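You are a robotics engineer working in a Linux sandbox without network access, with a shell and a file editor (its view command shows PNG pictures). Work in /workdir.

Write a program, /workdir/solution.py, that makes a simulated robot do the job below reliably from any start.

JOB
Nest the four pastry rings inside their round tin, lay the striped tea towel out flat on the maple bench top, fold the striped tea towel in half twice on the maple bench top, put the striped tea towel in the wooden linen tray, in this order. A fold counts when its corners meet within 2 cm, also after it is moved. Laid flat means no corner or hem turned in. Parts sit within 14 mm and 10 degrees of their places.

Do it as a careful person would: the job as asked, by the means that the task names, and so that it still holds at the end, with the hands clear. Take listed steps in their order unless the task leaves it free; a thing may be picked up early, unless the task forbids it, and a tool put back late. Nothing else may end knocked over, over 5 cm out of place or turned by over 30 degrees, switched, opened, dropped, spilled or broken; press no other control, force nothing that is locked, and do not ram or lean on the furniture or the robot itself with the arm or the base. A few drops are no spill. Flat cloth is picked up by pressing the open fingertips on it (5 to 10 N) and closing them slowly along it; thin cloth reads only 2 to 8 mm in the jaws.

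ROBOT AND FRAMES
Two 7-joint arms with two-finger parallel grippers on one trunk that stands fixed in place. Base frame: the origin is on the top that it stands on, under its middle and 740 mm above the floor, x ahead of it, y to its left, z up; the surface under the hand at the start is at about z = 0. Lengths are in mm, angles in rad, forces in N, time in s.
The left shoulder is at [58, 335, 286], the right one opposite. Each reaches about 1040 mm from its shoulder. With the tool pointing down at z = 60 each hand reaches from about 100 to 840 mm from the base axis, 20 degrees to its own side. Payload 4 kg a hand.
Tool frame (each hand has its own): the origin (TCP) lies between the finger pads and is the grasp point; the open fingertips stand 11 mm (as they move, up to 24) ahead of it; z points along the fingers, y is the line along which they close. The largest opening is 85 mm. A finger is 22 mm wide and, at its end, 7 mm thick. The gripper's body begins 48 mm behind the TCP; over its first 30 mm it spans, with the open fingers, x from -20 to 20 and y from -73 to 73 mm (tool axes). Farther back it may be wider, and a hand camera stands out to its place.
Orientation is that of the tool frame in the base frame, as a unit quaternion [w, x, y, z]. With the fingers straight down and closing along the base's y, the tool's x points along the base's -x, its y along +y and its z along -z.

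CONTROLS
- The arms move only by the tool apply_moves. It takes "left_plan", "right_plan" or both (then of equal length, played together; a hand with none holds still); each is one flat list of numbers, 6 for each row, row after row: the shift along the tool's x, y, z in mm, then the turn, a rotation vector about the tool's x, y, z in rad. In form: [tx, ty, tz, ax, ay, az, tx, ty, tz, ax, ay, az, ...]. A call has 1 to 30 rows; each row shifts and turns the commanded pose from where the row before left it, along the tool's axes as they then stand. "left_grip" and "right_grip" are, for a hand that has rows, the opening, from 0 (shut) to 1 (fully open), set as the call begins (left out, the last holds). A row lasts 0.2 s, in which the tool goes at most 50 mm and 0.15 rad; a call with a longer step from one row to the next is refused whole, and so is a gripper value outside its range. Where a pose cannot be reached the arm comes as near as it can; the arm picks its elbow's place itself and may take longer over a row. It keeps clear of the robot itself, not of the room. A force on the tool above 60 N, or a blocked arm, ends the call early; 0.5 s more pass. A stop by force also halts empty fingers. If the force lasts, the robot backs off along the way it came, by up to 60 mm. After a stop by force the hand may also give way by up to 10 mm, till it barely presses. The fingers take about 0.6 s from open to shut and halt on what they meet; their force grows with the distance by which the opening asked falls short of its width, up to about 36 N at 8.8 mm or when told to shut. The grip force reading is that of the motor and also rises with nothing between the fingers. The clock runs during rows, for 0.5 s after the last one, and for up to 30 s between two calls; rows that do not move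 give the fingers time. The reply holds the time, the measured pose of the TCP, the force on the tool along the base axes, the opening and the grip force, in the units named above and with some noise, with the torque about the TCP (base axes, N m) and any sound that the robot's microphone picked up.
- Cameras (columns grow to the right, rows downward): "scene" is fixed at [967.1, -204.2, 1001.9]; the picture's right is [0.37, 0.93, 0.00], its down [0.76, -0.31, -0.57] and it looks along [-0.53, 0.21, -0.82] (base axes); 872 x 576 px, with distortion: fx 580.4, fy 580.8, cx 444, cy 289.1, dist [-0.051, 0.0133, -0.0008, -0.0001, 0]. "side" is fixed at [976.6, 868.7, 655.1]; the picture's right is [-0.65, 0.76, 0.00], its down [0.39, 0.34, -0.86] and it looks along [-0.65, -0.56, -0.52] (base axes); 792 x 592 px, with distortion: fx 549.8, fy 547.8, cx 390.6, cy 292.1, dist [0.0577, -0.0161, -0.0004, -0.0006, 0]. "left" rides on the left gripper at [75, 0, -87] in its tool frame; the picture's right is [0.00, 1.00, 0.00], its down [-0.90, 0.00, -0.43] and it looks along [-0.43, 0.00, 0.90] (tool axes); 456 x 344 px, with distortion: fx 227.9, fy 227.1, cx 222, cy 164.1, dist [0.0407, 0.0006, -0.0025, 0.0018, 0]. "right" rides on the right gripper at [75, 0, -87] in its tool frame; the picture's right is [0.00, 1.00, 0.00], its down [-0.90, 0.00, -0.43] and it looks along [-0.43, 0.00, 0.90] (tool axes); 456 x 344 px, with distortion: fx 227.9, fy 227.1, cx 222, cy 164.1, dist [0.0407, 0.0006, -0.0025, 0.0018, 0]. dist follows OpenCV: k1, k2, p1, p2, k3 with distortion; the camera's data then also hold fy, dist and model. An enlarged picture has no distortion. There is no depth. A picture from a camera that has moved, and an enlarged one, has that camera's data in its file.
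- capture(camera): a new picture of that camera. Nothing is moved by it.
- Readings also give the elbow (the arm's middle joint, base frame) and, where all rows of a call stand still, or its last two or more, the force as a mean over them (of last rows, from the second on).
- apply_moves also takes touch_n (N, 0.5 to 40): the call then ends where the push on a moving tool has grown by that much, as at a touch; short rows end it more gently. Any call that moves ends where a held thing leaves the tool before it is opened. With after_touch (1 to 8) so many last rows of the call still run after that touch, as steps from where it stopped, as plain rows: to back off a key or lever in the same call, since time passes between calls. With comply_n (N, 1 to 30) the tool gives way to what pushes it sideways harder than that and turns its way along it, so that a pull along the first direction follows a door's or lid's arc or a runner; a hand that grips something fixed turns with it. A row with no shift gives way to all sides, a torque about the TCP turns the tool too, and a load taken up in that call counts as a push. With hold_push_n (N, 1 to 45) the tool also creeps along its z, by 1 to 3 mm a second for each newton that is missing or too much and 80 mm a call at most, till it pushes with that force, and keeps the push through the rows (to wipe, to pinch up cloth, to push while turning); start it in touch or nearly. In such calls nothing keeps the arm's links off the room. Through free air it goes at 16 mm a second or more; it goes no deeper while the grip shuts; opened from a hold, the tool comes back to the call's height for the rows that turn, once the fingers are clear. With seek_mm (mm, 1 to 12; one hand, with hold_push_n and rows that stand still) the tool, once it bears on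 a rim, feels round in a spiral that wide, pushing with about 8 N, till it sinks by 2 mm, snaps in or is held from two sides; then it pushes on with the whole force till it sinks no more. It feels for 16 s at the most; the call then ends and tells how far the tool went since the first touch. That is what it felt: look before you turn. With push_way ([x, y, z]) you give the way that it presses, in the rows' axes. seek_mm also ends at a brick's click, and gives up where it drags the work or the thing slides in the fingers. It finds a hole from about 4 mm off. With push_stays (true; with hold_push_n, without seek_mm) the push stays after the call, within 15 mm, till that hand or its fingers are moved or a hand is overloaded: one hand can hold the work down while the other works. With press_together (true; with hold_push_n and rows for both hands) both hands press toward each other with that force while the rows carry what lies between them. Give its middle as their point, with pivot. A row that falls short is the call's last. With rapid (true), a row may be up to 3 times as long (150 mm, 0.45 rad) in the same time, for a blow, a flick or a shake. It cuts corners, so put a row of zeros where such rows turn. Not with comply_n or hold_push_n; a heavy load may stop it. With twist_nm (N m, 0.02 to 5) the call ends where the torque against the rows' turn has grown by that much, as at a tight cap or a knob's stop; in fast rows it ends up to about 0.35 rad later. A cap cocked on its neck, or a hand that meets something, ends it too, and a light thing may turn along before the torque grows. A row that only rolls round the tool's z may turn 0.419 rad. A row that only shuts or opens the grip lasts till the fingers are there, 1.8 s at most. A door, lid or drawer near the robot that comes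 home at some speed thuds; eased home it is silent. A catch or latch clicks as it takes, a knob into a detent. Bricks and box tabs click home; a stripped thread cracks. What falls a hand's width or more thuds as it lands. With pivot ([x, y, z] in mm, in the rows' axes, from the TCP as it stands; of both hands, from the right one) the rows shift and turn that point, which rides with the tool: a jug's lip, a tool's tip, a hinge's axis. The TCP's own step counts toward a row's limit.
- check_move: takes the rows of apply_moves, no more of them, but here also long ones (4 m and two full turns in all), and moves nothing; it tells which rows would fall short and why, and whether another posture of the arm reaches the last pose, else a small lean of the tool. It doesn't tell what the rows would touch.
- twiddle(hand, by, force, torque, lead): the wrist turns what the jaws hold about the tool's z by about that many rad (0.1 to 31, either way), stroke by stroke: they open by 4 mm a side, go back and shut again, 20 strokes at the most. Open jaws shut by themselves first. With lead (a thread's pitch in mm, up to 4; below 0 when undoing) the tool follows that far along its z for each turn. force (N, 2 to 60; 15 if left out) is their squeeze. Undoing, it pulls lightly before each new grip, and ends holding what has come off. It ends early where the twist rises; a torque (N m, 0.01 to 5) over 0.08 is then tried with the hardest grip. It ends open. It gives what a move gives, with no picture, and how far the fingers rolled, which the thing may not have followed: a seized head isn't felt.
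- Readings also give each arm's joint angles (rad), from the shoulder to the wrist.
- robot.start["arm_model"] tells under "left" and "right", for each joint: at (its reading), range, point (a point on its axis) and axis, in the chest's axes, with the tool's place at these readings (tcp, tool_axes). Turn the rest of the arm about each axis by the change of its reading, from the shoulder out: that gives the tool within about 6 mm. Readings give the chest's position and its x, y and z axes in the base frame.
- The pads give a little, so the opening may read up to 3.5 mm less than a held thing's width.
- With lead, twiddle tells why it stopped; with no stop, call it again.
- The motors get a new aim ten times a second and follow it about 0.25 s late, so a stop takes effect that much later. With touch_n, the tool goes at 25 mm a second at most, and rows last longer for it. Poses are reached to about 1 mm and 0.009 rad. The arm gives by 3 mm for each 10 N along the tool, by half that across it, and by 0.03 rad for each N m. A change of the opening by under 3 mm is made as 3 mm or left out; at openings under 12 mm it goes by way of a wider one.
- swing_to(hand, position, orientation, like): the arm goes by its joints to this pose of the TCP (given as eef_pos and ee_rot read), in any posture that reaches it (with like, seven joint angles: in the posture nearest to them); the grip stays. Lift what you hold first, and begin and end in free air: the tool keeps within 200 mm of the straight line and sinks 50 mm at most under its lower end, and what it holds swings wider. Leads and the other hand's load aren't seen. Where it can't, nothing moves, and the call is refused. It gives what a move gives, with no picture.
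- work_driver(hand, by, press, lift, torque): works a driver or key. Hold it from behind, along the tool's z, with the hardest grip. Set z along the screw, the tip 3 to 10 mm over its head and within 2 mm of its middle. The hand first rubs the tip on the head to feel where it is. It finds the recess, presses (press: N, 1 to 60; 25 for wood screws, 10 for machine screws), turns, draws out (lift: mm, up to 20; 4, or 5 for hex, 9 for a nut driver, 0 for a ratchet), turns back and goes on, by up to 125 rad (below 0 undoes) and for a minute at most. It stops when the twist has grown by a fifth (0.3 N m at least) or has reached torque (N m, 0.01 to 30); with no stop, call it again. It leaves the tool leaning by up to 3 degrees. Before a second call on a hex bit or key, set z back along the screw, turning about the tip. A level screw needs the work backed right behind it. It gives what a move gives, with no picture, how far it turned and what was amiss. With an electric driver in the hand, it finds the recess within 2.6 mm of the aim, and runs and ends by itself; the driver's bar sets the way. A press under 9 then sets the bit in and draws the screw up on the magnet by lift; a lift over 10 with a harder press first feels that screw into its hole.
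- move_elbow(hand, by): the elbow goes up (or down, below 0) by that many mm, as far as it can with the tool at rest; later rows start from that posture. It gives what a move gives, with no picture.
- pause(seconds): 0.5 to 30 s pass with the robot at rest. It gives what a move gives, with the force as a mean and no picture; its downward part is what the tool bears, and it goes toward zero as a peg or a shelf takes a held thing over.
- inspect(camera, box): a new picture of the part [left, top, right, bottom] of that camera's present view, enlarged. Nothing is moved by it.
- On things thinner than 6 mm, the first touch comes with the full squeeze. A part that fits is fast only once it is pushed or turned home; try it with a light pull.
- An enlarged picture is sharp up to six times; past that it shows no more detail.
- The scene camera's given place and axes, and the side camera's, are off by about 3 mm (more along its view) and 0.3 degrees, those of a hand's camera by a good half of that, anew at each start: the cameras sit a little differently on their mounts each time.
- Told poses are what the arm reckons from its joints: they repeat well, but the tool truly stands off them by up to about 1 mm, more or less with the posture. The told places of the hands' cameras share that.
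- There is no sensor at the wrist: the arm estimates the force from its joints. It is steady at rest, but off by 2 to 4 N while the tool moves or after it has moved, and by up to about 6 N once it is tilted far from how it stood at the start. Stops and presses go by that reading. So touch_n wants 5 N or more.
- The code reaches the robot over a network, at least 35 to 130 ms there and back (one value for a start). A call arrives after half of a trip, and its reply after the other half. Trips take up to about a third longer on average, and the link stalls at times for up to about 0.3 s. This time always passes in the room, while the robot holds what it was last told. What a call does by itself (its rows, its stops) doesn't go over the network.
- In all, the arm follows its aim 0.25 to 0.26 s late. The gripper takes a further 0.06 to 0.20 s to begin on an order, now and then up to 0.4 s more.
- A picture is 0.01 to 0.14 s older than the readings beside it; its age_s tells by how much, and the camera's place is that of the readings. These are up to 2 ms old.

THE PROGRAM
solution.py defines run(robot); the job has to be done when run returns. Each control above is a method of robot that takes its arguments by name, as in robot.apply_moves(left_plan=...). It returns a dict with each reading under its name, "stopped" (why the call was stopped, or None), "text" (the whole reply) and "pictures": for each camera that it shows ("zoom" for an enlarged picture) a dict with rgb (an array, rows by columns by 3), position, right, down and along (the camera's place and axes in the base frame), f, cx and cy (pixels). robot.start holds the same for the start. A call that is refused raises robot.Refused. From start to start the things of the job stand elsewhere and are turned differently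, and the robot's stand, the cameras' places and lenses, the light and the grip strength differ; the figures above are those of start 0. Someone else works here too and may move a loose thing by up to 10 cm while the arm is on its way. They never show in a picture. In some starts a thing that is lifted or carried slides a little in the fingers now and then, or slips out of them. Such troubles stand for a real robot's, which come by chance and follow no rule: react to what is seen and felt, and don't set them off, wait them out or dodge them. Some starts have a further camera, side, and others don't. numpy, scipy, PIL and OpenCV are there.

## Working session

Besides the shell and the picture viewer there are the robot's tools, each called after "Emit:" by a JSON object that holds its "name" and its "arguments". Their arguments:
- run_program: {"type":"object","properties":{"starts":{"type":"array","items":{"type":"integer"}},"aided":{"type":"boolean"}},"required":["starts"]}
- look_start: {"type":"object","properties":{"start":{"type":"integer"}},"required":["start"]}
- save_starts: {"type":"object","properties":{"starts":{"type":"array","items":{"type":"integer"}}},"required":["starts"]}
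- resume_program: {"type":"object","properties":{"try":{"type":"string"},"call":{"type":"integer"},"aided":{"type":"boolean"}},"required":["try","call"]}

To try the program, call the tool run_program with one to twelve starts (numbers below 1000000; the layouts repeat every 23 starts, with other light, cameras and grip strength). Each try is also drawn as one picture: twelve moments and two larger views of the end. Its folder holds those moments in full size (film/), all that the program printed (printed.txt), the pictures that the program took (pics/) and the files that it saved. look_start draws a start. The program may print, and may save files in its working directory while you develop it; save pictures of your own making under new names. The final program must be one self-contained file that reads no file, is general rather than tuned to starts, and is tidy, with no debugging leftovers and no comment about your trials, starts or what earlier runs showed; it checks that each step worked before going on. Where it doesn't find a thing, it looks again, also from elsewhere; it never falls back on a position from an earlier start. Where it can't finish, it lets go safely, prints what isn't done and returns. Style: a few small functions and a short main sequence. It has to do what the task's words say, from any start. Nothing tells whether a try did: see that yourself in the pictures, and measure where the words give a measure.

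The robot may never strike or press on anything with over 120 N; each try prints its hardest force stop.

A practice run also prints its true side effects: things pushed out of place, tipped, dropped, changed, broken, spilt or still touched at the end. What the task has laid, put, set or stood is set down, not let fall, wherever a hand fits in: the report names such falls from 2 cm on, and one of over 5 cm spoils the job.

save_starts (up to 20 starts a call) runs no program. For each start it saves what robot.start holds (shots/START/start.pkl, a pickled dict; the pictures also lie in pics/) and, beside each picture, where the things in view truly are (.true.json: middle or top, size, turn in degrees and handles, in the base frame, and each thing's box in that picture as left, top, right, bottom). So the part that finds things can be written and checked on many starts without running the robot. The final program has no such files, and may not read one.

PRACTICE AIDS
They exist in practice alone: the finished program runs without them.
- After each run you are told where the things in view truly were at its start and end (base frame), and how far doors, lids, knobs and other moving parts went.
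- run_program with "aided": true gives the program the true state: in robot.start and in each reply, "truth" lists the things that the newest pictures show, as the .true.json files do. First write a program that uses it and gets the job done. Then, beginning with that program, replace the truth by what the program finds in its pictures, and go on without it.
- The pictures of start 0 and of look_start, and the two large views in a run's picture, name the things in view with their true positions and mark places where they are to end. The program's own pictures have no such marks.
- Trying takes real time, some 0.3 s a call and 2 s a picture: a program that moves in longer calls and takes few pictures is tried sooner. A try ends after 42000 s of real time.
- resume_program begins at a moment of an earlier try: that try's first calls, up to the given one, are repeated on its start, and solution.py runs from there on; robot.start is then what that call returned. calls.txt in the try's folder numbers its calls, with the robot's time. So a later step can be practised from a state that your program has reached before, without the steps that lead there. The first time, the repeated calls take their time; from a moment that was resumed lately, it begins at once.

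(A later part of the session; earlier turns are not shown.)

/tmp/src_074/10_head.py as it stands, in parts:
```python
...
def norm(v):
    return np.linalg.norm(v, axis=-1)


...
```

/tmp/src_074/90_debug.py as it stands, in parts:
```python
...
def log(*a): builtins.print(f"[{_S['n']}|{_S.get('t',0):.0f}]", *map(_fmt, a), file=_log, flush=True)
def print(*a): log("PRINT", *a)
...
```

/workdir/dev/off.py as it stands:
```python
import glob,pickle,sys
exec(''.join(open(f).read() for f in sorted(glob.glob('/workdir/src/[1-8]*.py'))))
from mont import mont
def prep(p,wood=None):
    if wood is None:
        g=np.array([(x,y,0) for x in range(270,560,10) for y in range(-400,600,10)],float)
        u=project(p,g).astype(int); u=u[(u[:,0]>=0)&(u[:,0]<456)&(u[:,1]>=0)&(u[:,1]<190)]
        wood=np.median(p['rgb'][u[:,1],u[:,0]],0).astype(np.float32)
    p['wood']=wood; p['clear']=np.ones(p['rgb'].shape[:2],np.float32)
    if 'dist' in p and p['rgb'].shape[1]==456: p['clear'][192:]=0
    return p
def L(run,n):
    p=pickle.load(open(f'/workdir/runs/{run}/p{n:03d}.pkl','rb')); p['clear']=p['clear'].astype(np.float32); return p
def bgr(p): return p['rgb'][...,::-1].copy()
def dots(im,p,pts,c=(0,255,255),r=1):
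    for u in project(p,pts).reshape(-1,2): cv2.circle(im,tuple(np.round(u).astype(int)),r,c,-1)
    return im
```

```bash
cd /workdir && python3 dev/sum9.py 074 | cut -c1-700; cat > dev/sum8.py <<'EOF'
"""corner offsets in the towel's frame (v away from 2nd crease, u away from 1st crease), relative to the inner layers; order bottom..top"""
import sys,glob,re,ast,numpy as np
f=lambda a:str(np.round(a).astype(int).tolist()).replace(' ','')
for run in sys.argv[1:]:
  for d in sorted(glob.glob(f'/workdir/runs/{run}_start*'),key=lambda s:int(s.split('start')[1])):
    stage=None;last=None;order=None;ax=None
    def show(tag,c,v,u):
        q=c[order]; o=q[:,:2]-q[1:3,:2].mean(0)
        print(f'\n    {tag:6}','v',f(o@v),'u',f(o@u),'z',f(q[:,2]-q[:,2].min()),'3D',round(max(np.linalg.norm(a-b) for a in q for b in q)),'2D',round(max(np.linalg.norm((a-b)[:2]) for a in q for b in q)),end=' ')
    for l in open(d+'/log.txt'):
        m=re.search(r'STEP (\w+)',l)
        if m and m.group(1) not in('slide_cloth','slide_tray','withdraw'):
            stage=(stage if m.group(1)=='take_overhang' else m.group(1))
            if m.group(1)=='take_overhang' and stage=='fold_along': stage='F2'
            if m.group(1)=='fold_across':
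                k=[np.argmin(np.linalg.norm(last[0][:,:2]-p,axis=1)) for p in last[1]]; order=[k[2],k[1],k[0],k[3]]
        if ' SEEN ' in l and ' T [[' in l:
            c=np.array(ast.literal_eval(re.search(r' T (\S+)',l).group(1)),float); s=np.array(ast.literal_eval(re.search(r' S (\S+)',l).group(1)),float); last=(c,s)
            extra=re.search(r'miss \S+ len \S+',l).group(0)
            if stage=='fold_across':
                q=c[order]; print('\n'+d.split('start')[-1],'F1 (upper-lower) far v,u,z',f((q[2]-q[3])*[1,-1,1]),'near',f((q[1]-q[0])*[-1,-1,1]),extra,end=' ')
            elif stage in('F2','turn_to_edge','move_folded','nudge') and order:
                k=2 if stage=='F2' else 3; e=[s[k]-s[k-1],s[k]-s[k-3]]; e.sort(key=np.linalg.norm); v,u=[x/np.linalg.norm(x) for x in e]
                show(stage[:6],c,v,u); print(extra,end=' ')
        m=re.search(r'STATE held (\S+) .* (\[\[.*)',l)
        if m and order: show('held',np.array(ast.literal_eval(m.group(2)),float),np.array([0,-1]),np.array([1,0])); print(m.group(1),end=' ')
        m=re.search(r'(top_shortfall|GRIP|NUDGE|PRINT|STAGE tray) (.*)',l)
        if m and order: print('|',m.group(1)[:5],m.group(2)[-48:],end=' ')
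print()
EOF
python3 dev/sum8.py 074
```

```text
074 152 |152 t420 H I (0,4,5,0 a0.91) D (2,18,3,1) + O (1,3,2,1 a0.80) D (4,2,3,6) F1@319 F2 T =489
074 153 !ng again: the fingers did not get hold |188 t442 H I (3,6,4,2 a0.91) + O (0,14,3,0 a0.79) D (5,6,3,6) F1@350 F2 T n =532
074 154 !ng again: the fingers did not get hold !commanded pose is now the measured one |204 t482 H I (1,8,1,7 a0.91) D (0,3,1,8) F1@328 ! corners of the first fold do not meet |386 t310 t328 t484 H I (0,2,10,3 a0.93) D (5,2,12,2) + O (0,1,11,1 a0.72) D (11,4,12,2) s2 (10,3,10,1) t479 H I (2,7,9,1) D (8,6,8,2) F1@788 F2 T =962
074 155 |176 t415 H I (1,6,10,2 a0.84) D (2,3,12,1 a0.91) + O (0,0,3,10 a0.80) D (4,2,3,18) s3 (4,3,3,18) t449 H I (0,6,14,2 a0.85) D (3,7,2,4 a0.87) + O (1,2,4,0 a0.79) D (8,6,3,23) s3 (4,3,3,17 a0.93) D (6,5,4,30) t484 H I (3,27,5,3 a0.94) D (4,28,1,2) + O (0,28,3,3 a0.78) D (3,31,4,2) t484 H I (6,27,3,2) D (7,28,4,1) + O !, fold it twice and put it in the tray =928
074 156 |166 t411 H I (0,8,13,7 a0.88) D (1,1,15,6 a0.93) + O (1,2,2,1 a0.78) D (3,3,4,6) F1@330 F2 T =509
074 157 !ng again: the fingers did not get hold |158 t447 H I (0,4,1,2 a0.94) D (2,3,0,5) F1@272 F2 T n =455
074 158 |147 t472 H I (1,3,4,4) D (1,6,4,3) F1@272 F2 T =452
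074 159 !ng again: the fingers did not get hold |178 t412 H I (0,9,2,0 a0.90) D (2,3,1,1) F1@283 F2 T =459
074 160 |144 t435 H I !commanded pose is now the measured one |224 t481 H I (0,9,8,3 a0.91) D (0,3,6,1) + O (0,3,3,1 a0.74) D (1,4,4,3) F1@393 F2 T =569
074 161 !commanded pose is now the measured one |180 t458 H I (1,2,13,0 a0.48) t386 H I (6,12,7,1 a0.84) + O (0,4,5,0 a0.76) D (5,5,6,3) F1@438 F2 T =610
074 162 |177 t392 H I (13,9,5,12 a0.56) t338 t444 H I (18,10,8,1 a0.89) D (34,21,8,0) t482 H I (0,6,10,4 a0.94) D (6,5,10,6) + O (0,6,11,0 a0.70) D (11,5,1,4) s0 (5,6,1,4) F1@673 ! corners of the first fold do not meet |732 t263 t249 t263 t258 t255 t262 t293 t294 !, fold it twice and put it in the tray =1160
074 163 |182 t447 H I (0,7,1,3 a0.89) D (0,5,1,6) + O (0,3,4,1 a0.77) D (7,5,7,9) F1@402 F2 T =591

152 F1 (upper-lower) far v,u,z [9,-1,-4] near [-3,-7,-2] miss [2,1,2,6] len [335,237,335,232] | GRIP 2.70 3.10 
    F2     v [3,-1,1,2] u [9,1,-1,2] z [1,0,8,3] 3D 13 2D 10 miss [2,1,4,5] len [164,239,167,240] | top_s 3.13 
    turn_t v [4,0,0,4] u [7,-3,3,1] z [4,0,21,10] 3D 22 2D 11 miss [0,3,0,1] len [199,165,201,169] | GRIP 5.70 4.80 
    held   v [4,-3,3,5] u [13,-4,4,6] z [16,0,14,16] 3D 24 2D 18 w5.2,4.4 
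    move_f v [7,-3,3,8] u [13,-3,3,6] z [15,0,21,17] 3D 24 2D 18 miss [2,2,3,4] len [230,166,234,170] | top_s 6.38 | STAGE [[400.00,-235.00,9.00],[398.00,-230.00,15.00]] 
153 F1 (upper-lower) far v,u,z [-2,-6,-4] near [3,-10,-2] miss [0,1,3,3] len [335,239,335,237] | GRIP 2.30 2.70 
    F2     v [6,8,-8,9] u [12,3,-3,4] z [2,0,21,3] 3D 27 2D 20 miss [3,2,3,2] len [165,232,163,237] | top_s 7.02 
    turn_t v [2,6,-6,4] u [7,-2,2,0] z [0,0,21,4] 3D 24 2D 12 miss [0,2,0,0] len [200,164,201,164] | GRIP 10.50 4.40 
    held   v [2,2,-2,4] u [6,0,0,0] z [4,0,0,5] 3D 8 2D 7 w9.7,4.4 
    move_f v [6,5,-5,7] u [5,3,-3,0] z [3,0,19,4] 3D 23 2D 14 miss [3,5,4,3] len [241,166,236,166] | top_s 11.27 | NUDGE [6.0, 7.3] -2.67 
    nudge  v [7,6,-6,7] u [5,3,-3,0] z [2,0,18,4] 3D 22 2D 15 miss [2,3,5,5] len [239,166,238,166] | top_s 11.52 | STAGE [[404.00,-244.00,9.00],[400.00,-242.00,15.00]] 
154 F1 (upper-lower) far v,u,z [-8,1,-1] near [26,-31,-22] miss [1,6,15,6] len [322,243,345,234] | PRINT towel: the corners of the first fold do not meet 
154 F1 (upper-lower) far v,u,z [-8,-7,-1] near [13,-8,-2] miss [2,2,6,2] len [336,233,338,238] | GRIP 2.40 2.40 
    F2     v [-8,2,-2,11] u [9,1,-1,5] z [3,1,6,0] 3D 20 2D 19 miss [1,4,3,2] len [166,241,168,236] | top_s 9.56 
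    turn_t v [-10,2,-2,11] u [11,-1,1,7] z [8,0,14,6] 3D 21 2D 21 miss [0,2,5,4] len [201,170,211,173] | GRIP 4.80 4.40 
    held   v [-10,0,0,8] u [10,-2,2,8] z [0,0,4,12] 3D 22 2D 18 w4.4,4.0 
    move_f v [-4,2,-2,15] u [7,2,-2,3] z [2,0,4,2] 3D 20 2D 20 miss [2,2,1,4] len [228,166,238,175] | top_s 15.56 | STAGE [[399.00,-231.00,10.00],[402.00,-232.00,15.00]] 
156 F1 (upper-lower) far v,u,z [0,-2,-3] near [0,-9,-2] miss [1,0,2,5] len [335,237,334,235] | GRIP 2.90 3.50 
    F2     v [1,2,-2,4] u [7,-1,1,3] z [2,0,14,5] 3D 15 2D 8 miss [2,0,3,4] len [167,231,170,237] | top_s 4.50 
    turn_t v [2,2,-2,4] u [6,-4,4,3] z [2,0,15,7] 3D 17 2D 10 miss [0,2,1,0] len [201,166,203,165] | GRIP 6.70 4.50 
    held   v [1,-1,1,4] u [6,-3,3,4] z [6,0,8,9] 3D 12 2D 9 w6.1,4.5 
    move_f v [5,1,-1,8] u [4,-1,1,1] z [1,0,13,5] 3D 14 2D 9 miss [4,1,1,5] len [232,166,226,173] | top_s 8.50 | STAGE [[399.00,-233.00,9.00],[398.00,-230.00,15.00]] 
157 F1 (upper-lower) far v,u,z [6,-3,-3] near [-3,-8,-3] miss [1,0,2,6] len [336,238,338,238] | GRIP 2.30 2.90 
    F2     v [6,4,-4,-3] u [8,1,-1,11] z [3,0,17,3] 3D 20 2D 14 miss [2,5,2,5] len [169,239,165,239] | top_s 4.11 
    turn_t v [8,4,-4,0] u [6,-3,3,6] z [2,0,19,2] 3D 22 2D 12 miss [0,2,6,1] len [198,170,205,167] | GRIP 6.40 4.40 
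    held   v [5,2,-2,-1] u [3,-2,2,7] z [6,0,1,3] 3D 10 2D 9 w4.8,4.0 
    move_f v [6,1,-1,2] u [5,1,-1,5] z [3,0,12,4] 3D 13 2D 9 miss [2,2,1,3] len [226,166,229,168] | top_s 4.61 | NUDGE [8.9, -5.5] 1.77 
    nudge  v [6,1,-1,2] u [4,2,-2,5] z [3,0,12,4] 3D 13 2D 9 miss [2,2,0,3] len [229,166,229,169] | top_s 5.11 | STAGE [[405.00,-257.00,9.00],[402.00,-253.00,15.00]] 
158 F1 (upper-lower) far v,u,z [0,-2,-2] near [6,-7,-8] miss [2,2,4,3] len [332,238,337,235] | GRIP 2.90 3.60 
    F2     v [-1,4,-4,6] u [6,0,0,3] z [1,0,13,10] 3D 15 2D 10 miss [4,0,1,3] len [167,236,168,236] | top_s 7.47 
    turn_t v [-1,3,-3,5] u [6,-4,4,7] z [4,0,18,14] 3D 21 2D 11 miss [1,2,1,0] len [199,167,201,168] | GRIP 7.30 4.40 
    held   v [2,-1,1,8] u [10,-5,5,6] z [10,0,10,16] 3D 21 2D 15 w6.0,4.4 
    move_f v [3,1,-1,8] u [8,-3,3,5] z [11,0,19,20] 3D 23 2D 12 miss [4,2,1,4] len [234,162,230,171] | top_s 9.72 | STAGE [[396.00,-271.00,9.00],[398.00,-261.00,15.00]] 
159 F1 (upper-lower) far v,u,z [2,-5,0] near [1,-7,-5] miss [1,1,0,3] len [337,234,332,234] | GRIP 2.90 2.90 
    F2     v [3,4,-4,-3] u [7,1,-1,7] z [4,0,9,5] 3D 12 2D 10 miss [3,2,2,2] len [168,234,165,235] | top_s 6.08 
    turn_t v [4,4,-4,-1] u [8,-2,2,7] z [7,0,16,7] 3D 19 2D 11 miss [0,2,0,0] len [200,167,198,162] | GRIP 6.10 4.50 
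    held   v [4,2,-2,0] u [4,-2,2,6] z [5,0,1,4] 3D 8 2D 7 w4.5,4.5 
    move_f v [4,2,-2,2] u [6,2,-2,4] z [5,0,11,6] 3D 12 2D 10 miss [3,2,1,1] len [231,163,231,164] | top_s 5.08 | STAGE [[398.00,-265.00,9.00],[399.00,-263.00,15.00]] 
160 F1 (upper-lower) far v,u,z [7,-4,-4] near [-4,-13,-4] miss [4,1,2,8] len [332,239,336,234] | GRIP 3.50 2.80 
    F2     v [-2,-7,7,10] u [12,1,-1,5] z [3,0,9,0] 3D 17 2D 17 miss [3,9,7,5] len [170,236,172,240] | top_s 3.51 
    turn_t v [0,-6,6,10] u [10,-1,1,1] z [1,3,16,0] 3D 18 2D 15 miss [1,3,9,0] len [207,168,206,174] | GRIP 5.20 4.00 
    held   v [-3,-5,5,3] u [10,0,0,-4] z [8,0,12,5] 3D 16 2D 14 w4.8,4.0 
    move_f v [0,-5,5,8] u [10,1,-1,8] z [2,0,13,0] 3D 17 2D 15 miss [3,2,6,5] len [234,171,232,170] | top_s 5.26 | STAGE [[400.00,-228.00,10.00],[396.00,-231.00,15.00]] 
161 F1 (upper-lower) far v,u,z [-4,-4,-1] near [7,-13,1] miss [1,2,10,5] len [337,239,334,239] | GRIP 2.30 2.30 
    F2     v [1,7,-7,3] u [11,-1,1,13] z [0,1,9,2] 3D 17 2D 16 miss [4,1,5,5] len [166,239,167,243] | top_s 10.46 
    turn_t v [-1,6,-6,3] u [3,-2,2,12] z [0,10,16,8] 3D 17 2D 14 miss [1,4,2,1] len [201,165,203,166] | GRIP 9.20 4.00 
    held   v [-6,6,-6,0] u [-2,-4,4,10] z [0,8,6,13] 3D 19 2D 15 w8.9,4.0 
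    move_f v [2,6,-6,7] u [6,1,-1,7] z [0,0,9,6] 3D 15 2D 15 miss [5,3,1,4] len [235,165,229,168] | top_s 12.71 | STAGE [[392.00,-240.00,9.00],[395.00,-233.00,15.00]] 
162 F1 (upper-lower) far v,u,z [1,-3,-2] near [11,7,-27] miss [0,21,4,4] len [332,233,336,236] | PRINT towel: the corners of the first fold do not meet | PRINT towel flat, fold it twice and put it in the tray 
163 F1 (upper-lower) far v,u,z [9,-2,-1] near [-3,-7,-1] miss [2,2,3,6] len [336,238,336,235] | GRIP 2.40 3.20 
    F2     v [-3,-4,4,-3] u [8,1,-1,3] z [1,0,8,7] 3D 13 2D 11 miss [5,2,10,3] len [165,239,171,238] | top_s 1.90 
    turn_t v [-3,-4,4,-3] u [4,-1,1,5] z [0,3,19,14] 3D 20 2D 8 miss [1,3,1,1] len [203,166,201,174] | GRIP 6.40 4.30 
    held   v [-6,-4,4,0] u [4,0,0,2] z [4,0,10,5] 3D 13 2D 11 w4.8,4.1 
    move_f v [-1,-5,5,1] u [3,2,-2,-1] z [1,0,7,5] 3D 12 2D 10 miss [1,2,1,6] len [232,164,232,169] | top_s 2.40 | STAGE [[407.00,-233.00,10.00],[407.00,-234.00,15.00]] 
```

Emit:
{"name": "save_starts", "arguments": {"starts": [201]}}

```text
shots/201: start.pkl, pics/000_scene.true.json, pics/000_right.true.json, pics/000_left.true.json, pics/000_side.true.json
```

```bash
cd /workdir && cat dev/tm.py; for s in 155 154 162 152; do echo $s; grep -E "SEEN" runs/074_start$s/log.txt | awk '$7>0.5 || $9>0.45' | grep -E "area (0\.[5-9]|1\.)" | cut -c1-175; done
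```

```text
"""montage of logged pictures: tm.py out cols width run:n,n,n run:n ..."""
import sys,os; sys.path.insert(0,'/workdir/dev')
from off import *
def towel_truth(p):
    for o in p.get('truth') or []:
        if 'own_corners' in o: return np.array(o['own_corners'])
def show(run,n,w,mark=True):
    p=L(run,n); im=bgr(p); s=w/im.shape[1]
    im=cv2.resize(im,None,fx=s,fy=s,interpolation=cv2.INTER_AREA)
    c=towel_truth(p)
    if c is not None and mark:
        for i,u in enumerate(project(p,c)*s):
            u=tuple(np.clip(u,-999,2999).astype(int).tolist()); cv2.circle(im,u,2,(0,0,255),-1); cv2.putText(im,str(i),(u[0]+4,u[1]-4),0,0.45,(0,0,255),1)
    cv2.putText(im,f"{run.split('start')[1]}:{n}",(3,14),0,0.5,(0,255,255),1)
    return im
if __name__=='__main__':
    out,cols,w=sys.argv[1],int(sys.argv[2]),int(sys.argv[3]); ims=[]
    for a in sys.argv[4:]:
        run,ns=a.split(':')
        if ns in('scene','left','right','all'):
            ns=[int(f[1:-4]) for f in sorted(os.listdir('/workdir/runs/'+run)) if f.endswith('.pkl') and int(f[1:-4])>5 and ns in('all',L(run,int(f[1:-4]))['camera'])]
        else: ns=[int(n) for n in ns.split(',')]
        ims+=[show(run,n,w) for n in ns]
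    mont(ims,cols,'/workdir/v/'+out+'.png')
155
[218|292] SEEN open 0.85 top 28 area 0.84 miss [1,6,10,2] len [291,478,287,431] pairs 386,461 all 548 T [[608,221,-5],[556,-161,4],[270,-210,7],[274,251,5]] S [[577,229],[287,
[227|306] SEEN open 0.89 top 27 area 0.91 miss [2,3,12,1] len [338,489,296,427] pairs 385,474 all 556 T [[560,232,4],[523,-151,5],[229,-215,6],[225,259,5]] S [[562,233],[225,2
[246|344] SEEN open 0.83 top 14 area 0.80 miss [0,0,3,10] len [262,474,259,466] pairs 390,471 all 547 T [[590,238,-62],[608,-148,-12],[315,-230,4],[312,241,6]] S [[577,246],[3
[255|359] SEEN open 0.99 top 17 area 1.01 miss [4,2,3,18] len [336,475,336,431] pairs 394,473 all 579 T [[565,255,4],[507,-135,2],[229,-216,4],[231,257,4]] S [[568,262],[231,2
[266|375] SEEN open 0.99 top 13 area 1.00 miss [4,3,3,18] len [336,475,333,445] pairs 401,473 all 578 T [[574,245,4],[530,-154,2],[249,-233,4],[241,240,5]] S [[577,251],[241,2
[329|492] SEEN open 0.84 top 33 area 0.85 miss [0,6,14,2] len [314,452,259,426] pairs 417,389 all 524 T [[254,-174,11],[268,243,2],[594,224,2],[539,-161,1]] S [[576,227],[264,
[339|507] SEEN open 0.84 top 29 area 0.87 miss [3,7,2,4] len [338,437,268,428] pairs 436,385 all 531 T [[211,-206,11],[232,229,2],[562,192,2],[490,-186,1]] S [[561,195],[226,2
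[359|545] SEEN open 0.81 top 24 area 0.79 miss [1,2,4,0] len [253,460,274,431] pairs 463,383 all 534 T [[305,-221,1],[327,241,2],[583,230,-62],[560,-147,2]] S [[577,239],[324,
[369|562] SEEN open 0.98 top 20 area 1.01 miss [8,6,3,23] len [337,474,336,442] pairs 471,398 all 573 T [[233,-217,1],[235,254,2],[567,249,2],[520,-146,1]] S [[568,257],[232,2
[380|578] SEEN open 0.97 top 11 area 0.93 miss [4,3,3,17] len [317,470,293,468] pairs 470,401 all 572 T [[287,-270,1],[262,199,2],[594,213,0],[562,-187,1]] S [[576,220],[260,2
[390|594] SEEN open 0.97 top 12 area 1.01 miss [6,5,4,30] len [336,473,333,461] pairs 472,415 all 573 T [[235,-223,1],[234,249,2],[567,244,3],[521,-168,1]] S [[568,251],[231,2
[455|706] SEEN open 0.92 top 19 area 0.94 miss [3,27,5,3] len [317,454,289,472] pairs 467,415 all 568 T [[550,285,3],[592,-180,4],[278,-214,1],[283,201,1]] S [[553,290],[239,2
[464|720] SEEN open 0.97 top 12 area 1.00 miss [4,28,1,2] len [323,469,330,467] pairs 464,423 all 577 T [[550,256,4],[562,-208,4],[227,-222,2],[271,199,1]] S [[553,261],[230,2
[483|752] SEEN open 0.8 top 13 area 0.78 miss [0,28,3,3] len [253,461,259,465] pairs 450,420 all 536 T [[576,239,-63],[584,-211,-66],[317,-226,1],[365,191,1]] S [[576,245],[32
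[492|768] SEEN open 0.98 top 12 area 1.01 miss [3,31,4,2] len [324,468,334,471] pairs 469,421 all 579 T [[543,280,1],[559,-189,3],[223,-202,1],[263,217,1]] S [[543,284],[220,2
[555|872] SEEN open 0.96 top 18 area 0.95 miss [6,27,3,2] len [327,459,286,478] pairs 469,416 all 568 T [[553,293,2],[608,-173,-4],[292,-212,1],[281,204,1]] S [[557,299],[234,
[565|889] SEEN open 0.98 top 12 area 1.00 miss [7,28,4,1] len [328,468,330,470] pairs 465,423 all 576 T [[555,258,2],[566,-207,6],[233,-220,4],[273,201,1]] S [[559,264],[231,2
154
[229|312] SEEN open 0.93 top 17 area 0.91 miss [1,8,1,7] len [315,467,299,473] pairs 467,461 all 574 T [[585,413,1],[585,-54,1],[268,-65,5],[260,396,4]] S [[576,411],[261,405]
[238|328] SEEN open 0.96 top 17 area 0.98 miss [0,3,1,8] len [334,466,326,465] pairs 459,463 all 579 T [[565,387,1],[551,-72,1],[220,-78,5],[229,385,6]] S [[563,386],[229,389]
[256|358] SEEN open 0.51 top 23 area 0.51 miss [1,6,15,6] len [322,243,345,234] pairs 8,46 all 346 T [[547,-4,1],[555,-3,2],[236,-13,23],[210,18,1]] S [[553,225],[231,231],[21
[371|574] SEEN open 0.97 top 17 area 0.93 miss [0,2,10,3] len [296,468,315,471] pairs 459,472 all 580 T [[588,-92,7],[597,366,-19],[279,399,1],[274,-73,1]] S [[576,374],[281,4
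[380|589] SEEN open 0.98 top 11 area 1.01 miss [5,2,12,2] len [331,472,333,469] pairs 461,472 all 579 T [[567,-76,7],[563,385,1],[228,393,1],[243,-79,1]] S [[564,389],[233,394
[410|635] SEEN open 0.75 top 10 area 0.72 miss [0,1,11,1] len [247,471,227,463] pairs 441,471 all 528 T [[589,-64,-99],[588,376,-76],[328,384,1],[358,-86,1]] S [[577,388],[329
[419|652] SEEN open 0.99 top 10 area 1.02 miss [11,4,12,2] len [332,474,337,462] pairs 453,472 all 575 T [[567,-72,3],[564,381,1],[231,395,1],[239,-77,1]] S [[563,392],[232,39
[430|672] SEEN open 0.99 top 10 area 1.03 miss [10,3,10,1] len [332,475,335,468] pairs 459,473 all 577 T [[558,-85,3],[556,374,1],[223,385,1],[228,-88,1]] S [[556,384],[224,38
[492|774] SEEN open 0.97 top 14 area 0.97 miss [2,7,9,1] len [317,464,317,471] pairs 464,469 all 578 T [[262,390,1],[273,-74,5],[586,-89,1],[593,380,-3]] S [[577,384],[260,397
[501|788] SEEN open 0.99 top 10 area 1.02 miss [8,6,8,2] len [337,470,334,468] pairs 465,466 all 576 T [[232,385,1],[249,-80,5],[575,-78,1],[564,388,1]] S [[569,391],[232,392]
[519|819] SEEN open 0.52 top 14 area 0.52 miss [2,2,6,2] len [336,233,338,238] pairs 15,11 all 342 T [[227,1,7],[240,-7,9],[569,-9,2],[561,-2,1]] S [[564,229],[229,227],[227,-
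162
[199|283] SEEN open 0.54 top 36 area 0.56 miss [13,9,5,12] len [354,353,148,439] pairs 460,368 all 460 T [[252,389,2],[339,-63,1],[311,-31,16],[530,265,9]] S [[577,294],[247,3
[285|433] SEEN open 0.92 top 20 area 0.89 miss [18,10,8,1] len [288,450,307,476] pairs 431,413 all 513 T [[596,-92,-2],[559,337,6],[307,332,1],[270,-79,1]] S [[577,388],[290,3
[294|448] SEEN open 0.98 top 19 area 1.00 miss [34,21,8,0] len [330,464,333,471] pairs 430,428 all 519 T [[565,-72,1],[521,356,14],[265,352,1],[233,-75,1]] S [[563,403],[233,3
[357|570] SEEN open 0.93 top 29 area 0.94 miss [0,6,10,4] len [306,466,307,470] pairs 446,462 all 569 T [[279,385,1],[260,-60,29],[549,-116,3],[595,344,-9]] S [[577,352],[272,
[366|586] SEEN open 0.96 top 29 area 0.98 miss [6,5,10,6] len [338,471,314,470] pairs 452,463 all 574 T [[241,387,3],[253,-64,29],[550,-97,2],[574,365,1]] S [[572,372],[234,38
[396|638] SEEN open 0.73 top 28 area 0.70 miss [0,6,11,0] len [249,466,225,465] pairs 456,451 all 528 T [[336,382,3],[368,-72,28],[588,-70,-100],[578,380,-74]] S [[576,389],[3
[406|656] SEEN open 0.96 top 18 area 0.99 miss [11,5,1,4] len [338,470,327,472] pairs 463,462 all 575 T [[239,382,4],[241,-81,12],[569,-89,2],[570,373,1]] S [[570,385],[233,38
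[417|673] SEEN open 0.97 top 21 area 1.00 miss [5,6,1,4] len [340,473,328,475] pairs 461,470 all 575 T [[245,386,5],[244,-75,21],[569,-89,2],[578,381,2]] S [[578,387],[237,389
[435|705] SEEN open 0.49 top 28 area 0.51 miss [0,21,4,4] len [332,233,336,236] pairs 30,4 all 334 T [[227,-5,1],[238,2,28],[560,-8,3],[561,-5,1]] S [[557,229],[225,227],[225,
152
[190|254] SEEN open 0.92 top 22 area 0.91 miss [0,4,5,0] len [299,454,310,471] pairs 467,467 all 578 T [[574,397,2],[592,-70,8],[268,-93,1],[283,374,2]] S [[577,396],[280,361]
[199|268] SEEN open 0.96 top 29 area 1.00 miss [2,18,3,1] len [339,445,327,471] pairs 467,421 all 581 T [[556,401,2],[553,-66,8],[225,-77,1],[248,343,1]] S [[559,401],[223,371
[218|304] SEEN open 0.84 top 10 area 0.80 miss [1,3,2,1] len [268,474,254,470] pairs 453,472 all 552 T [[588,364,-54],[586,-89,-64],[320,-115,1],[310,357,10]] S [[577,366],[30
[227|319] SEEN open 1.0 top 13 area 1.02 miss [4,2,3,6] len [335,477,334,470] pairs 461,473 all 582 T [[570,374,1],[562,-87,4],[228,-97,1],[237,376,13]] S [[570,378],[236,381]
[245|347] SEEN open 0.5 top 15 area 0.52 miss [2,1,2,6] len [335,237,335,232] pairs 10,8 all 341 T [[565,-1,1],[556,-2,5],[224,-13,3],[227,-6,1]] S [[561,226],[226,226],[227,-
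```

```bash
cd /workdir && python3 dev/tm.py a 4 480 074_start155:227,255,266,339,369,390,464,565 074_start154:238,256,380,430 074_start162:294,417,435 074_start152:199
```

```text
(no output)
```

View /workdir/v/a.png

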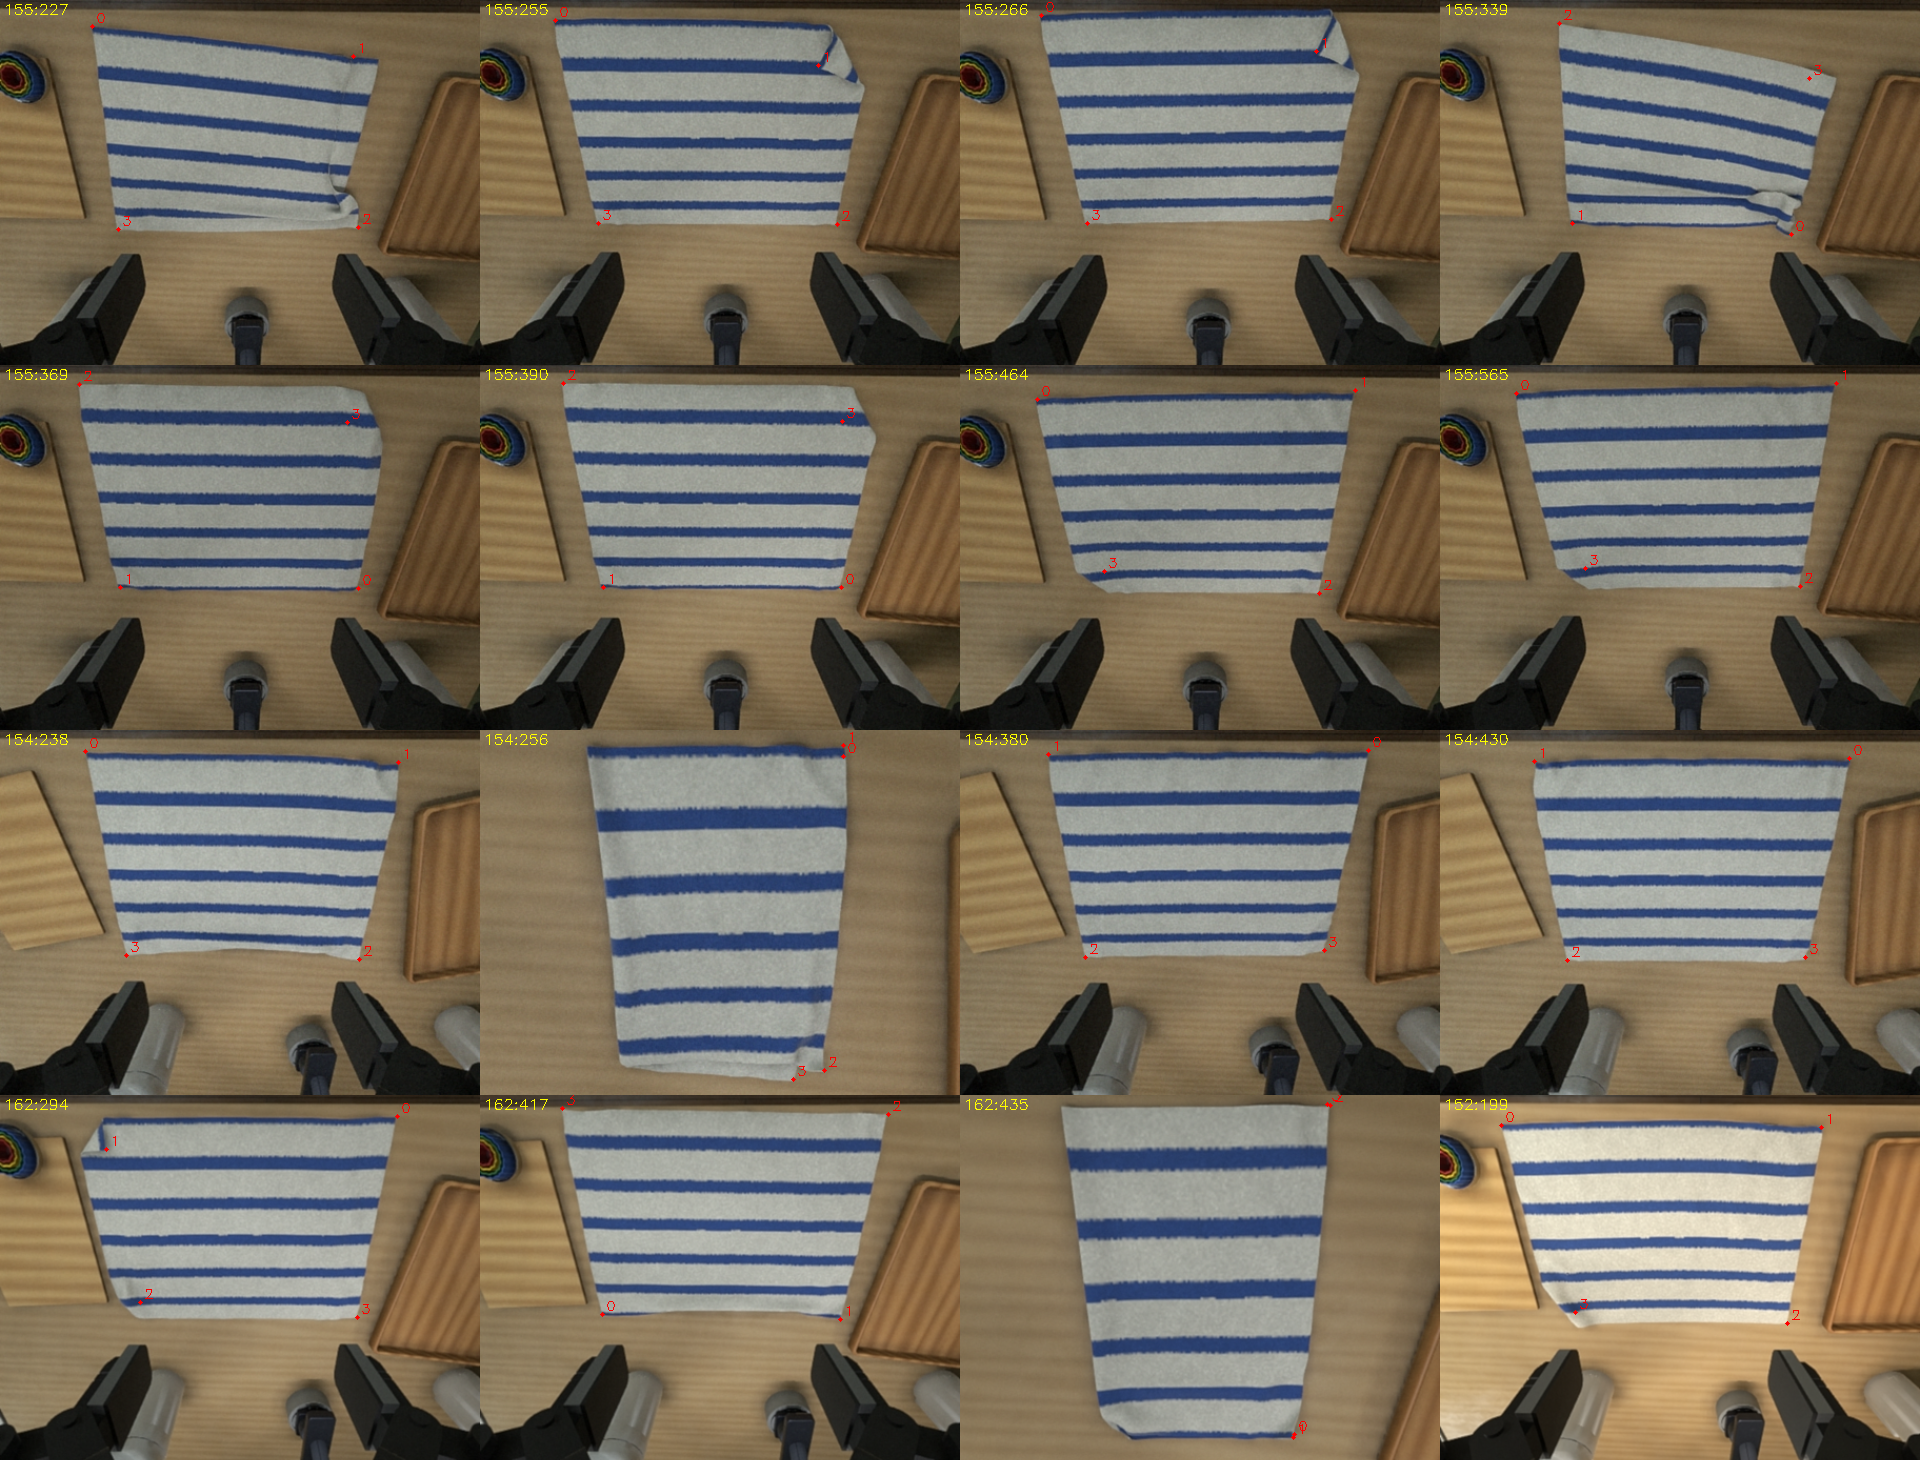

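```bash
cd /workdir && grep -l -i iron dev/*.py runs/*/log.txt /tmp/src_*/* 2>/dev/null | head; grep -h -i -A12 "def iron" dev/*.py | head -40; for f in $(grep -l -i "STEP iron" runs/*/log.txt | head -12); do echo $f; grep -E "SEEN|STATE|STEP iron" $f | grep -B1 -A1 "STEP iron" | cut -c1-170; done; cat dev/wood2.py; grep -n -E "STEP|SEEN" runs/074_start153/log.txt | tail -22 | cut -c1-150
```

```text
dev/mock.py
dev/q4.py
dev/r7.py
dev/r8.py
def iron(bot, hand, corner, inward, taps):
    yaw = easy_yaw(hand, corner, bearing(inward))
    bot.move(hand, fingertips(hand, corner + 30 * inward, 80, yaw, 20))
    for d, w in taps:
        at = corner + d * inward
        bot.move(hand, fingertips(hand, at, 20, yaw, w), fingertips(hand, at, 9, yaw, w), grip=w)
        bot.grip({hand: w}, 5, hold_push_n=12); bot.shift({hand: 16 * UP})
    bot.shift({hand: 60 * UP})
def _run(robot):
    bot = resumed(robot); V['aided'] = 1
    try:
        sheet = fit_sheet(see_towel(bot, "left", (FLAT_X, 105), 480, (400, 340), 5))
        c = sheet.corners[3]; snap(bot, 'scene', at_height(c + [-35, 35], 5), 150, 130, 'before', 310)
--
def iron(bot, hand, corner, inward):
    press(bot, {hand: (corner + 40 * inward, easy_yaw(hand, corner, bearing(inward) + np.pi / 2))}, 50, 7)
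    work_fingers(bot, {hand: inward}, 50, 64, 7)
    bot.shift({hand: 60 * UP})
def _run(robot):
    bot = resumed(robot); V['aided'] = 1
    try:
        sheet = fit_sheet(see_towel(bot, "left", (FLAT_X, 105), 480, (400, 340), 5))
        c = sheet.corners[3]
        trial_t(bot, sheet, *ARGS)
    finally: sheet_out('exp', 5)
"""wood2.py run... -> dev/w.py with wood colours and mount errors of those tries, keyed by the scene camera"""
import sys,pickle,glob,re
T={}
for pat in sys.argv[1:]:
  for d in glob.glob(f'/workdir/runs/{pat}*'):
    w={}
    for f in sorted(glob.glob(d+'/p*.pkl')):
        p=pickle.load(open(f,'rb')); w.setdefault(p['camera'],[round(float(v),1) for v in p['wood']])
        if p['camera']=='scene': key=int(abs(sum(p['position']))*10)
        if len(w)==3: break
    m=[eval(re.findall(r'\[[^\[]*\]$',l.strip())[0]) for l in open(d+'/log.txt') if '< mount_error' in l]
    T[key]=(int(d.split('start')[1]),w,m)
open('/workdir/dev/w.py','w').write(f"""TRIES = {T}
def resumed(robot):
    n, w, m = TRIES[min(TRIES, key=lambda k: abs(k - abs(sum(robot.start['pictures']['scene']['position'])) * 10))]
    bot = Bot(robot); bot.wood = {{k: np.float32(v) for k, v in w.items()}}; bot.mounts = dict(zip(HANDS, np.array(m))); bot.n = n; V['aided'] = 1; return bot
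""")
print(sorted(T))
322:[251|336] STEP slide_cloth
331:[260|350] SEEN open 1.0 top 9 area 1.03 miss [5,6,3,6] len [336,475,333,473] pairs 463,473 all 575 T [[567,267,3],[565,-196,2],[231,-199,2],[238,2
334:[260|350] STEP fold_across
353:[278|379] SEEN open 0.51 top 15 area 0.52 miss [0,1,3,3] len [335,239,335,237] pairs 7,11 all 336 T [[557,-3,1],[559,-9,5],[226,-9,3],[223,1,1]] S
354:[278|379] STEP fold_along
355:[278|379] STEP slide_cloth
364:[287|393] SEEN open 0.49 top 15 area 0.47 miss [0,1,3,2] len [300,238,301,239] pairs 18,10 all 335 T [[592,-4,-16],[606,-11,-8],[273,-13,3],[271,-
366:[287|393] STEP take_overhang
373:[292|409] STEP withdraw
379:[298|428] SEEN open 0.26 top 23 area 0.26 miss [3,2,3,2] len [165,232,163,237] pairs 25,9 all 27 T [[287,1,22],[270,-5,4],[273,-13,3],[271,-4,1]] 
383:[300|430] STEP slide_tray
393:[309|445] STEP lay_in_tray
394:[309|445] STEP turn_to_edge
395:[309|445] STEP slide_cloth
405:[319|466] SEEN open 0.25 top 18 area 0.22 miss [0,2,0,0] len [200,164,201,164] pairs 20,9 all 24 T [[604,29,12],[602,19,-5],[609,21,-9],[600,18,-9
407:[319|466] STEP take_overhang
413:[323|475] STEP move_folded
418:[327|489] STEP withdraw
425:[334|503] SEEN open 0.26 top 35 area 0.26 miss [3,5,4,3] len [241,166,236,166] pairs 20,4 all 23 T [[502,-321,26],[505,-334,11],[510,-333,10],[508
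428:[334|503] STEP nudge
438:[344|516] SEEN open 0.26 top 34 area 0.26 miss [2,3,5,5] len [239,166,238,166] pairs 19,3 all 22 T [[505,-318,25],[507,-331,11],[512,-331,9],[510,
443:[346|517] STEP slide_tray
```

```bash
cd /workdir; ls; wc -l src/*; cat mk.sh; ls runs | tail -15
```

```text
__pycache__
dev
mk.sh
pics
runs
shots
solution.py
src
start0
v
  113 src/10_head.py
  100 src/20_vision.py
  210 src/25_finders.py
   92 src/27_cloth.py
  297 src/30_robot.py
  288 src/40_rings.py
  115 src/45_tray.py
  504 src/50_towel.py
   20 src/80_main.py
   63 src/90_debug.py
 1802 total
#!/bin/bash
cd /workdir; if [ "$1" = final ]; then cat src/[1-8]*.py > solution.py; else cat src/[1-9]*.py "$@" > solution.py; fi; python3 -m py_compile solution.py; date
070_start143
072_start143
073_start143
074_start152
074_start153
074_start154
074_start155
074_start156
074_start157
074_start158
074_start159
074_start160
074_start161
074_start162
074_start163
```

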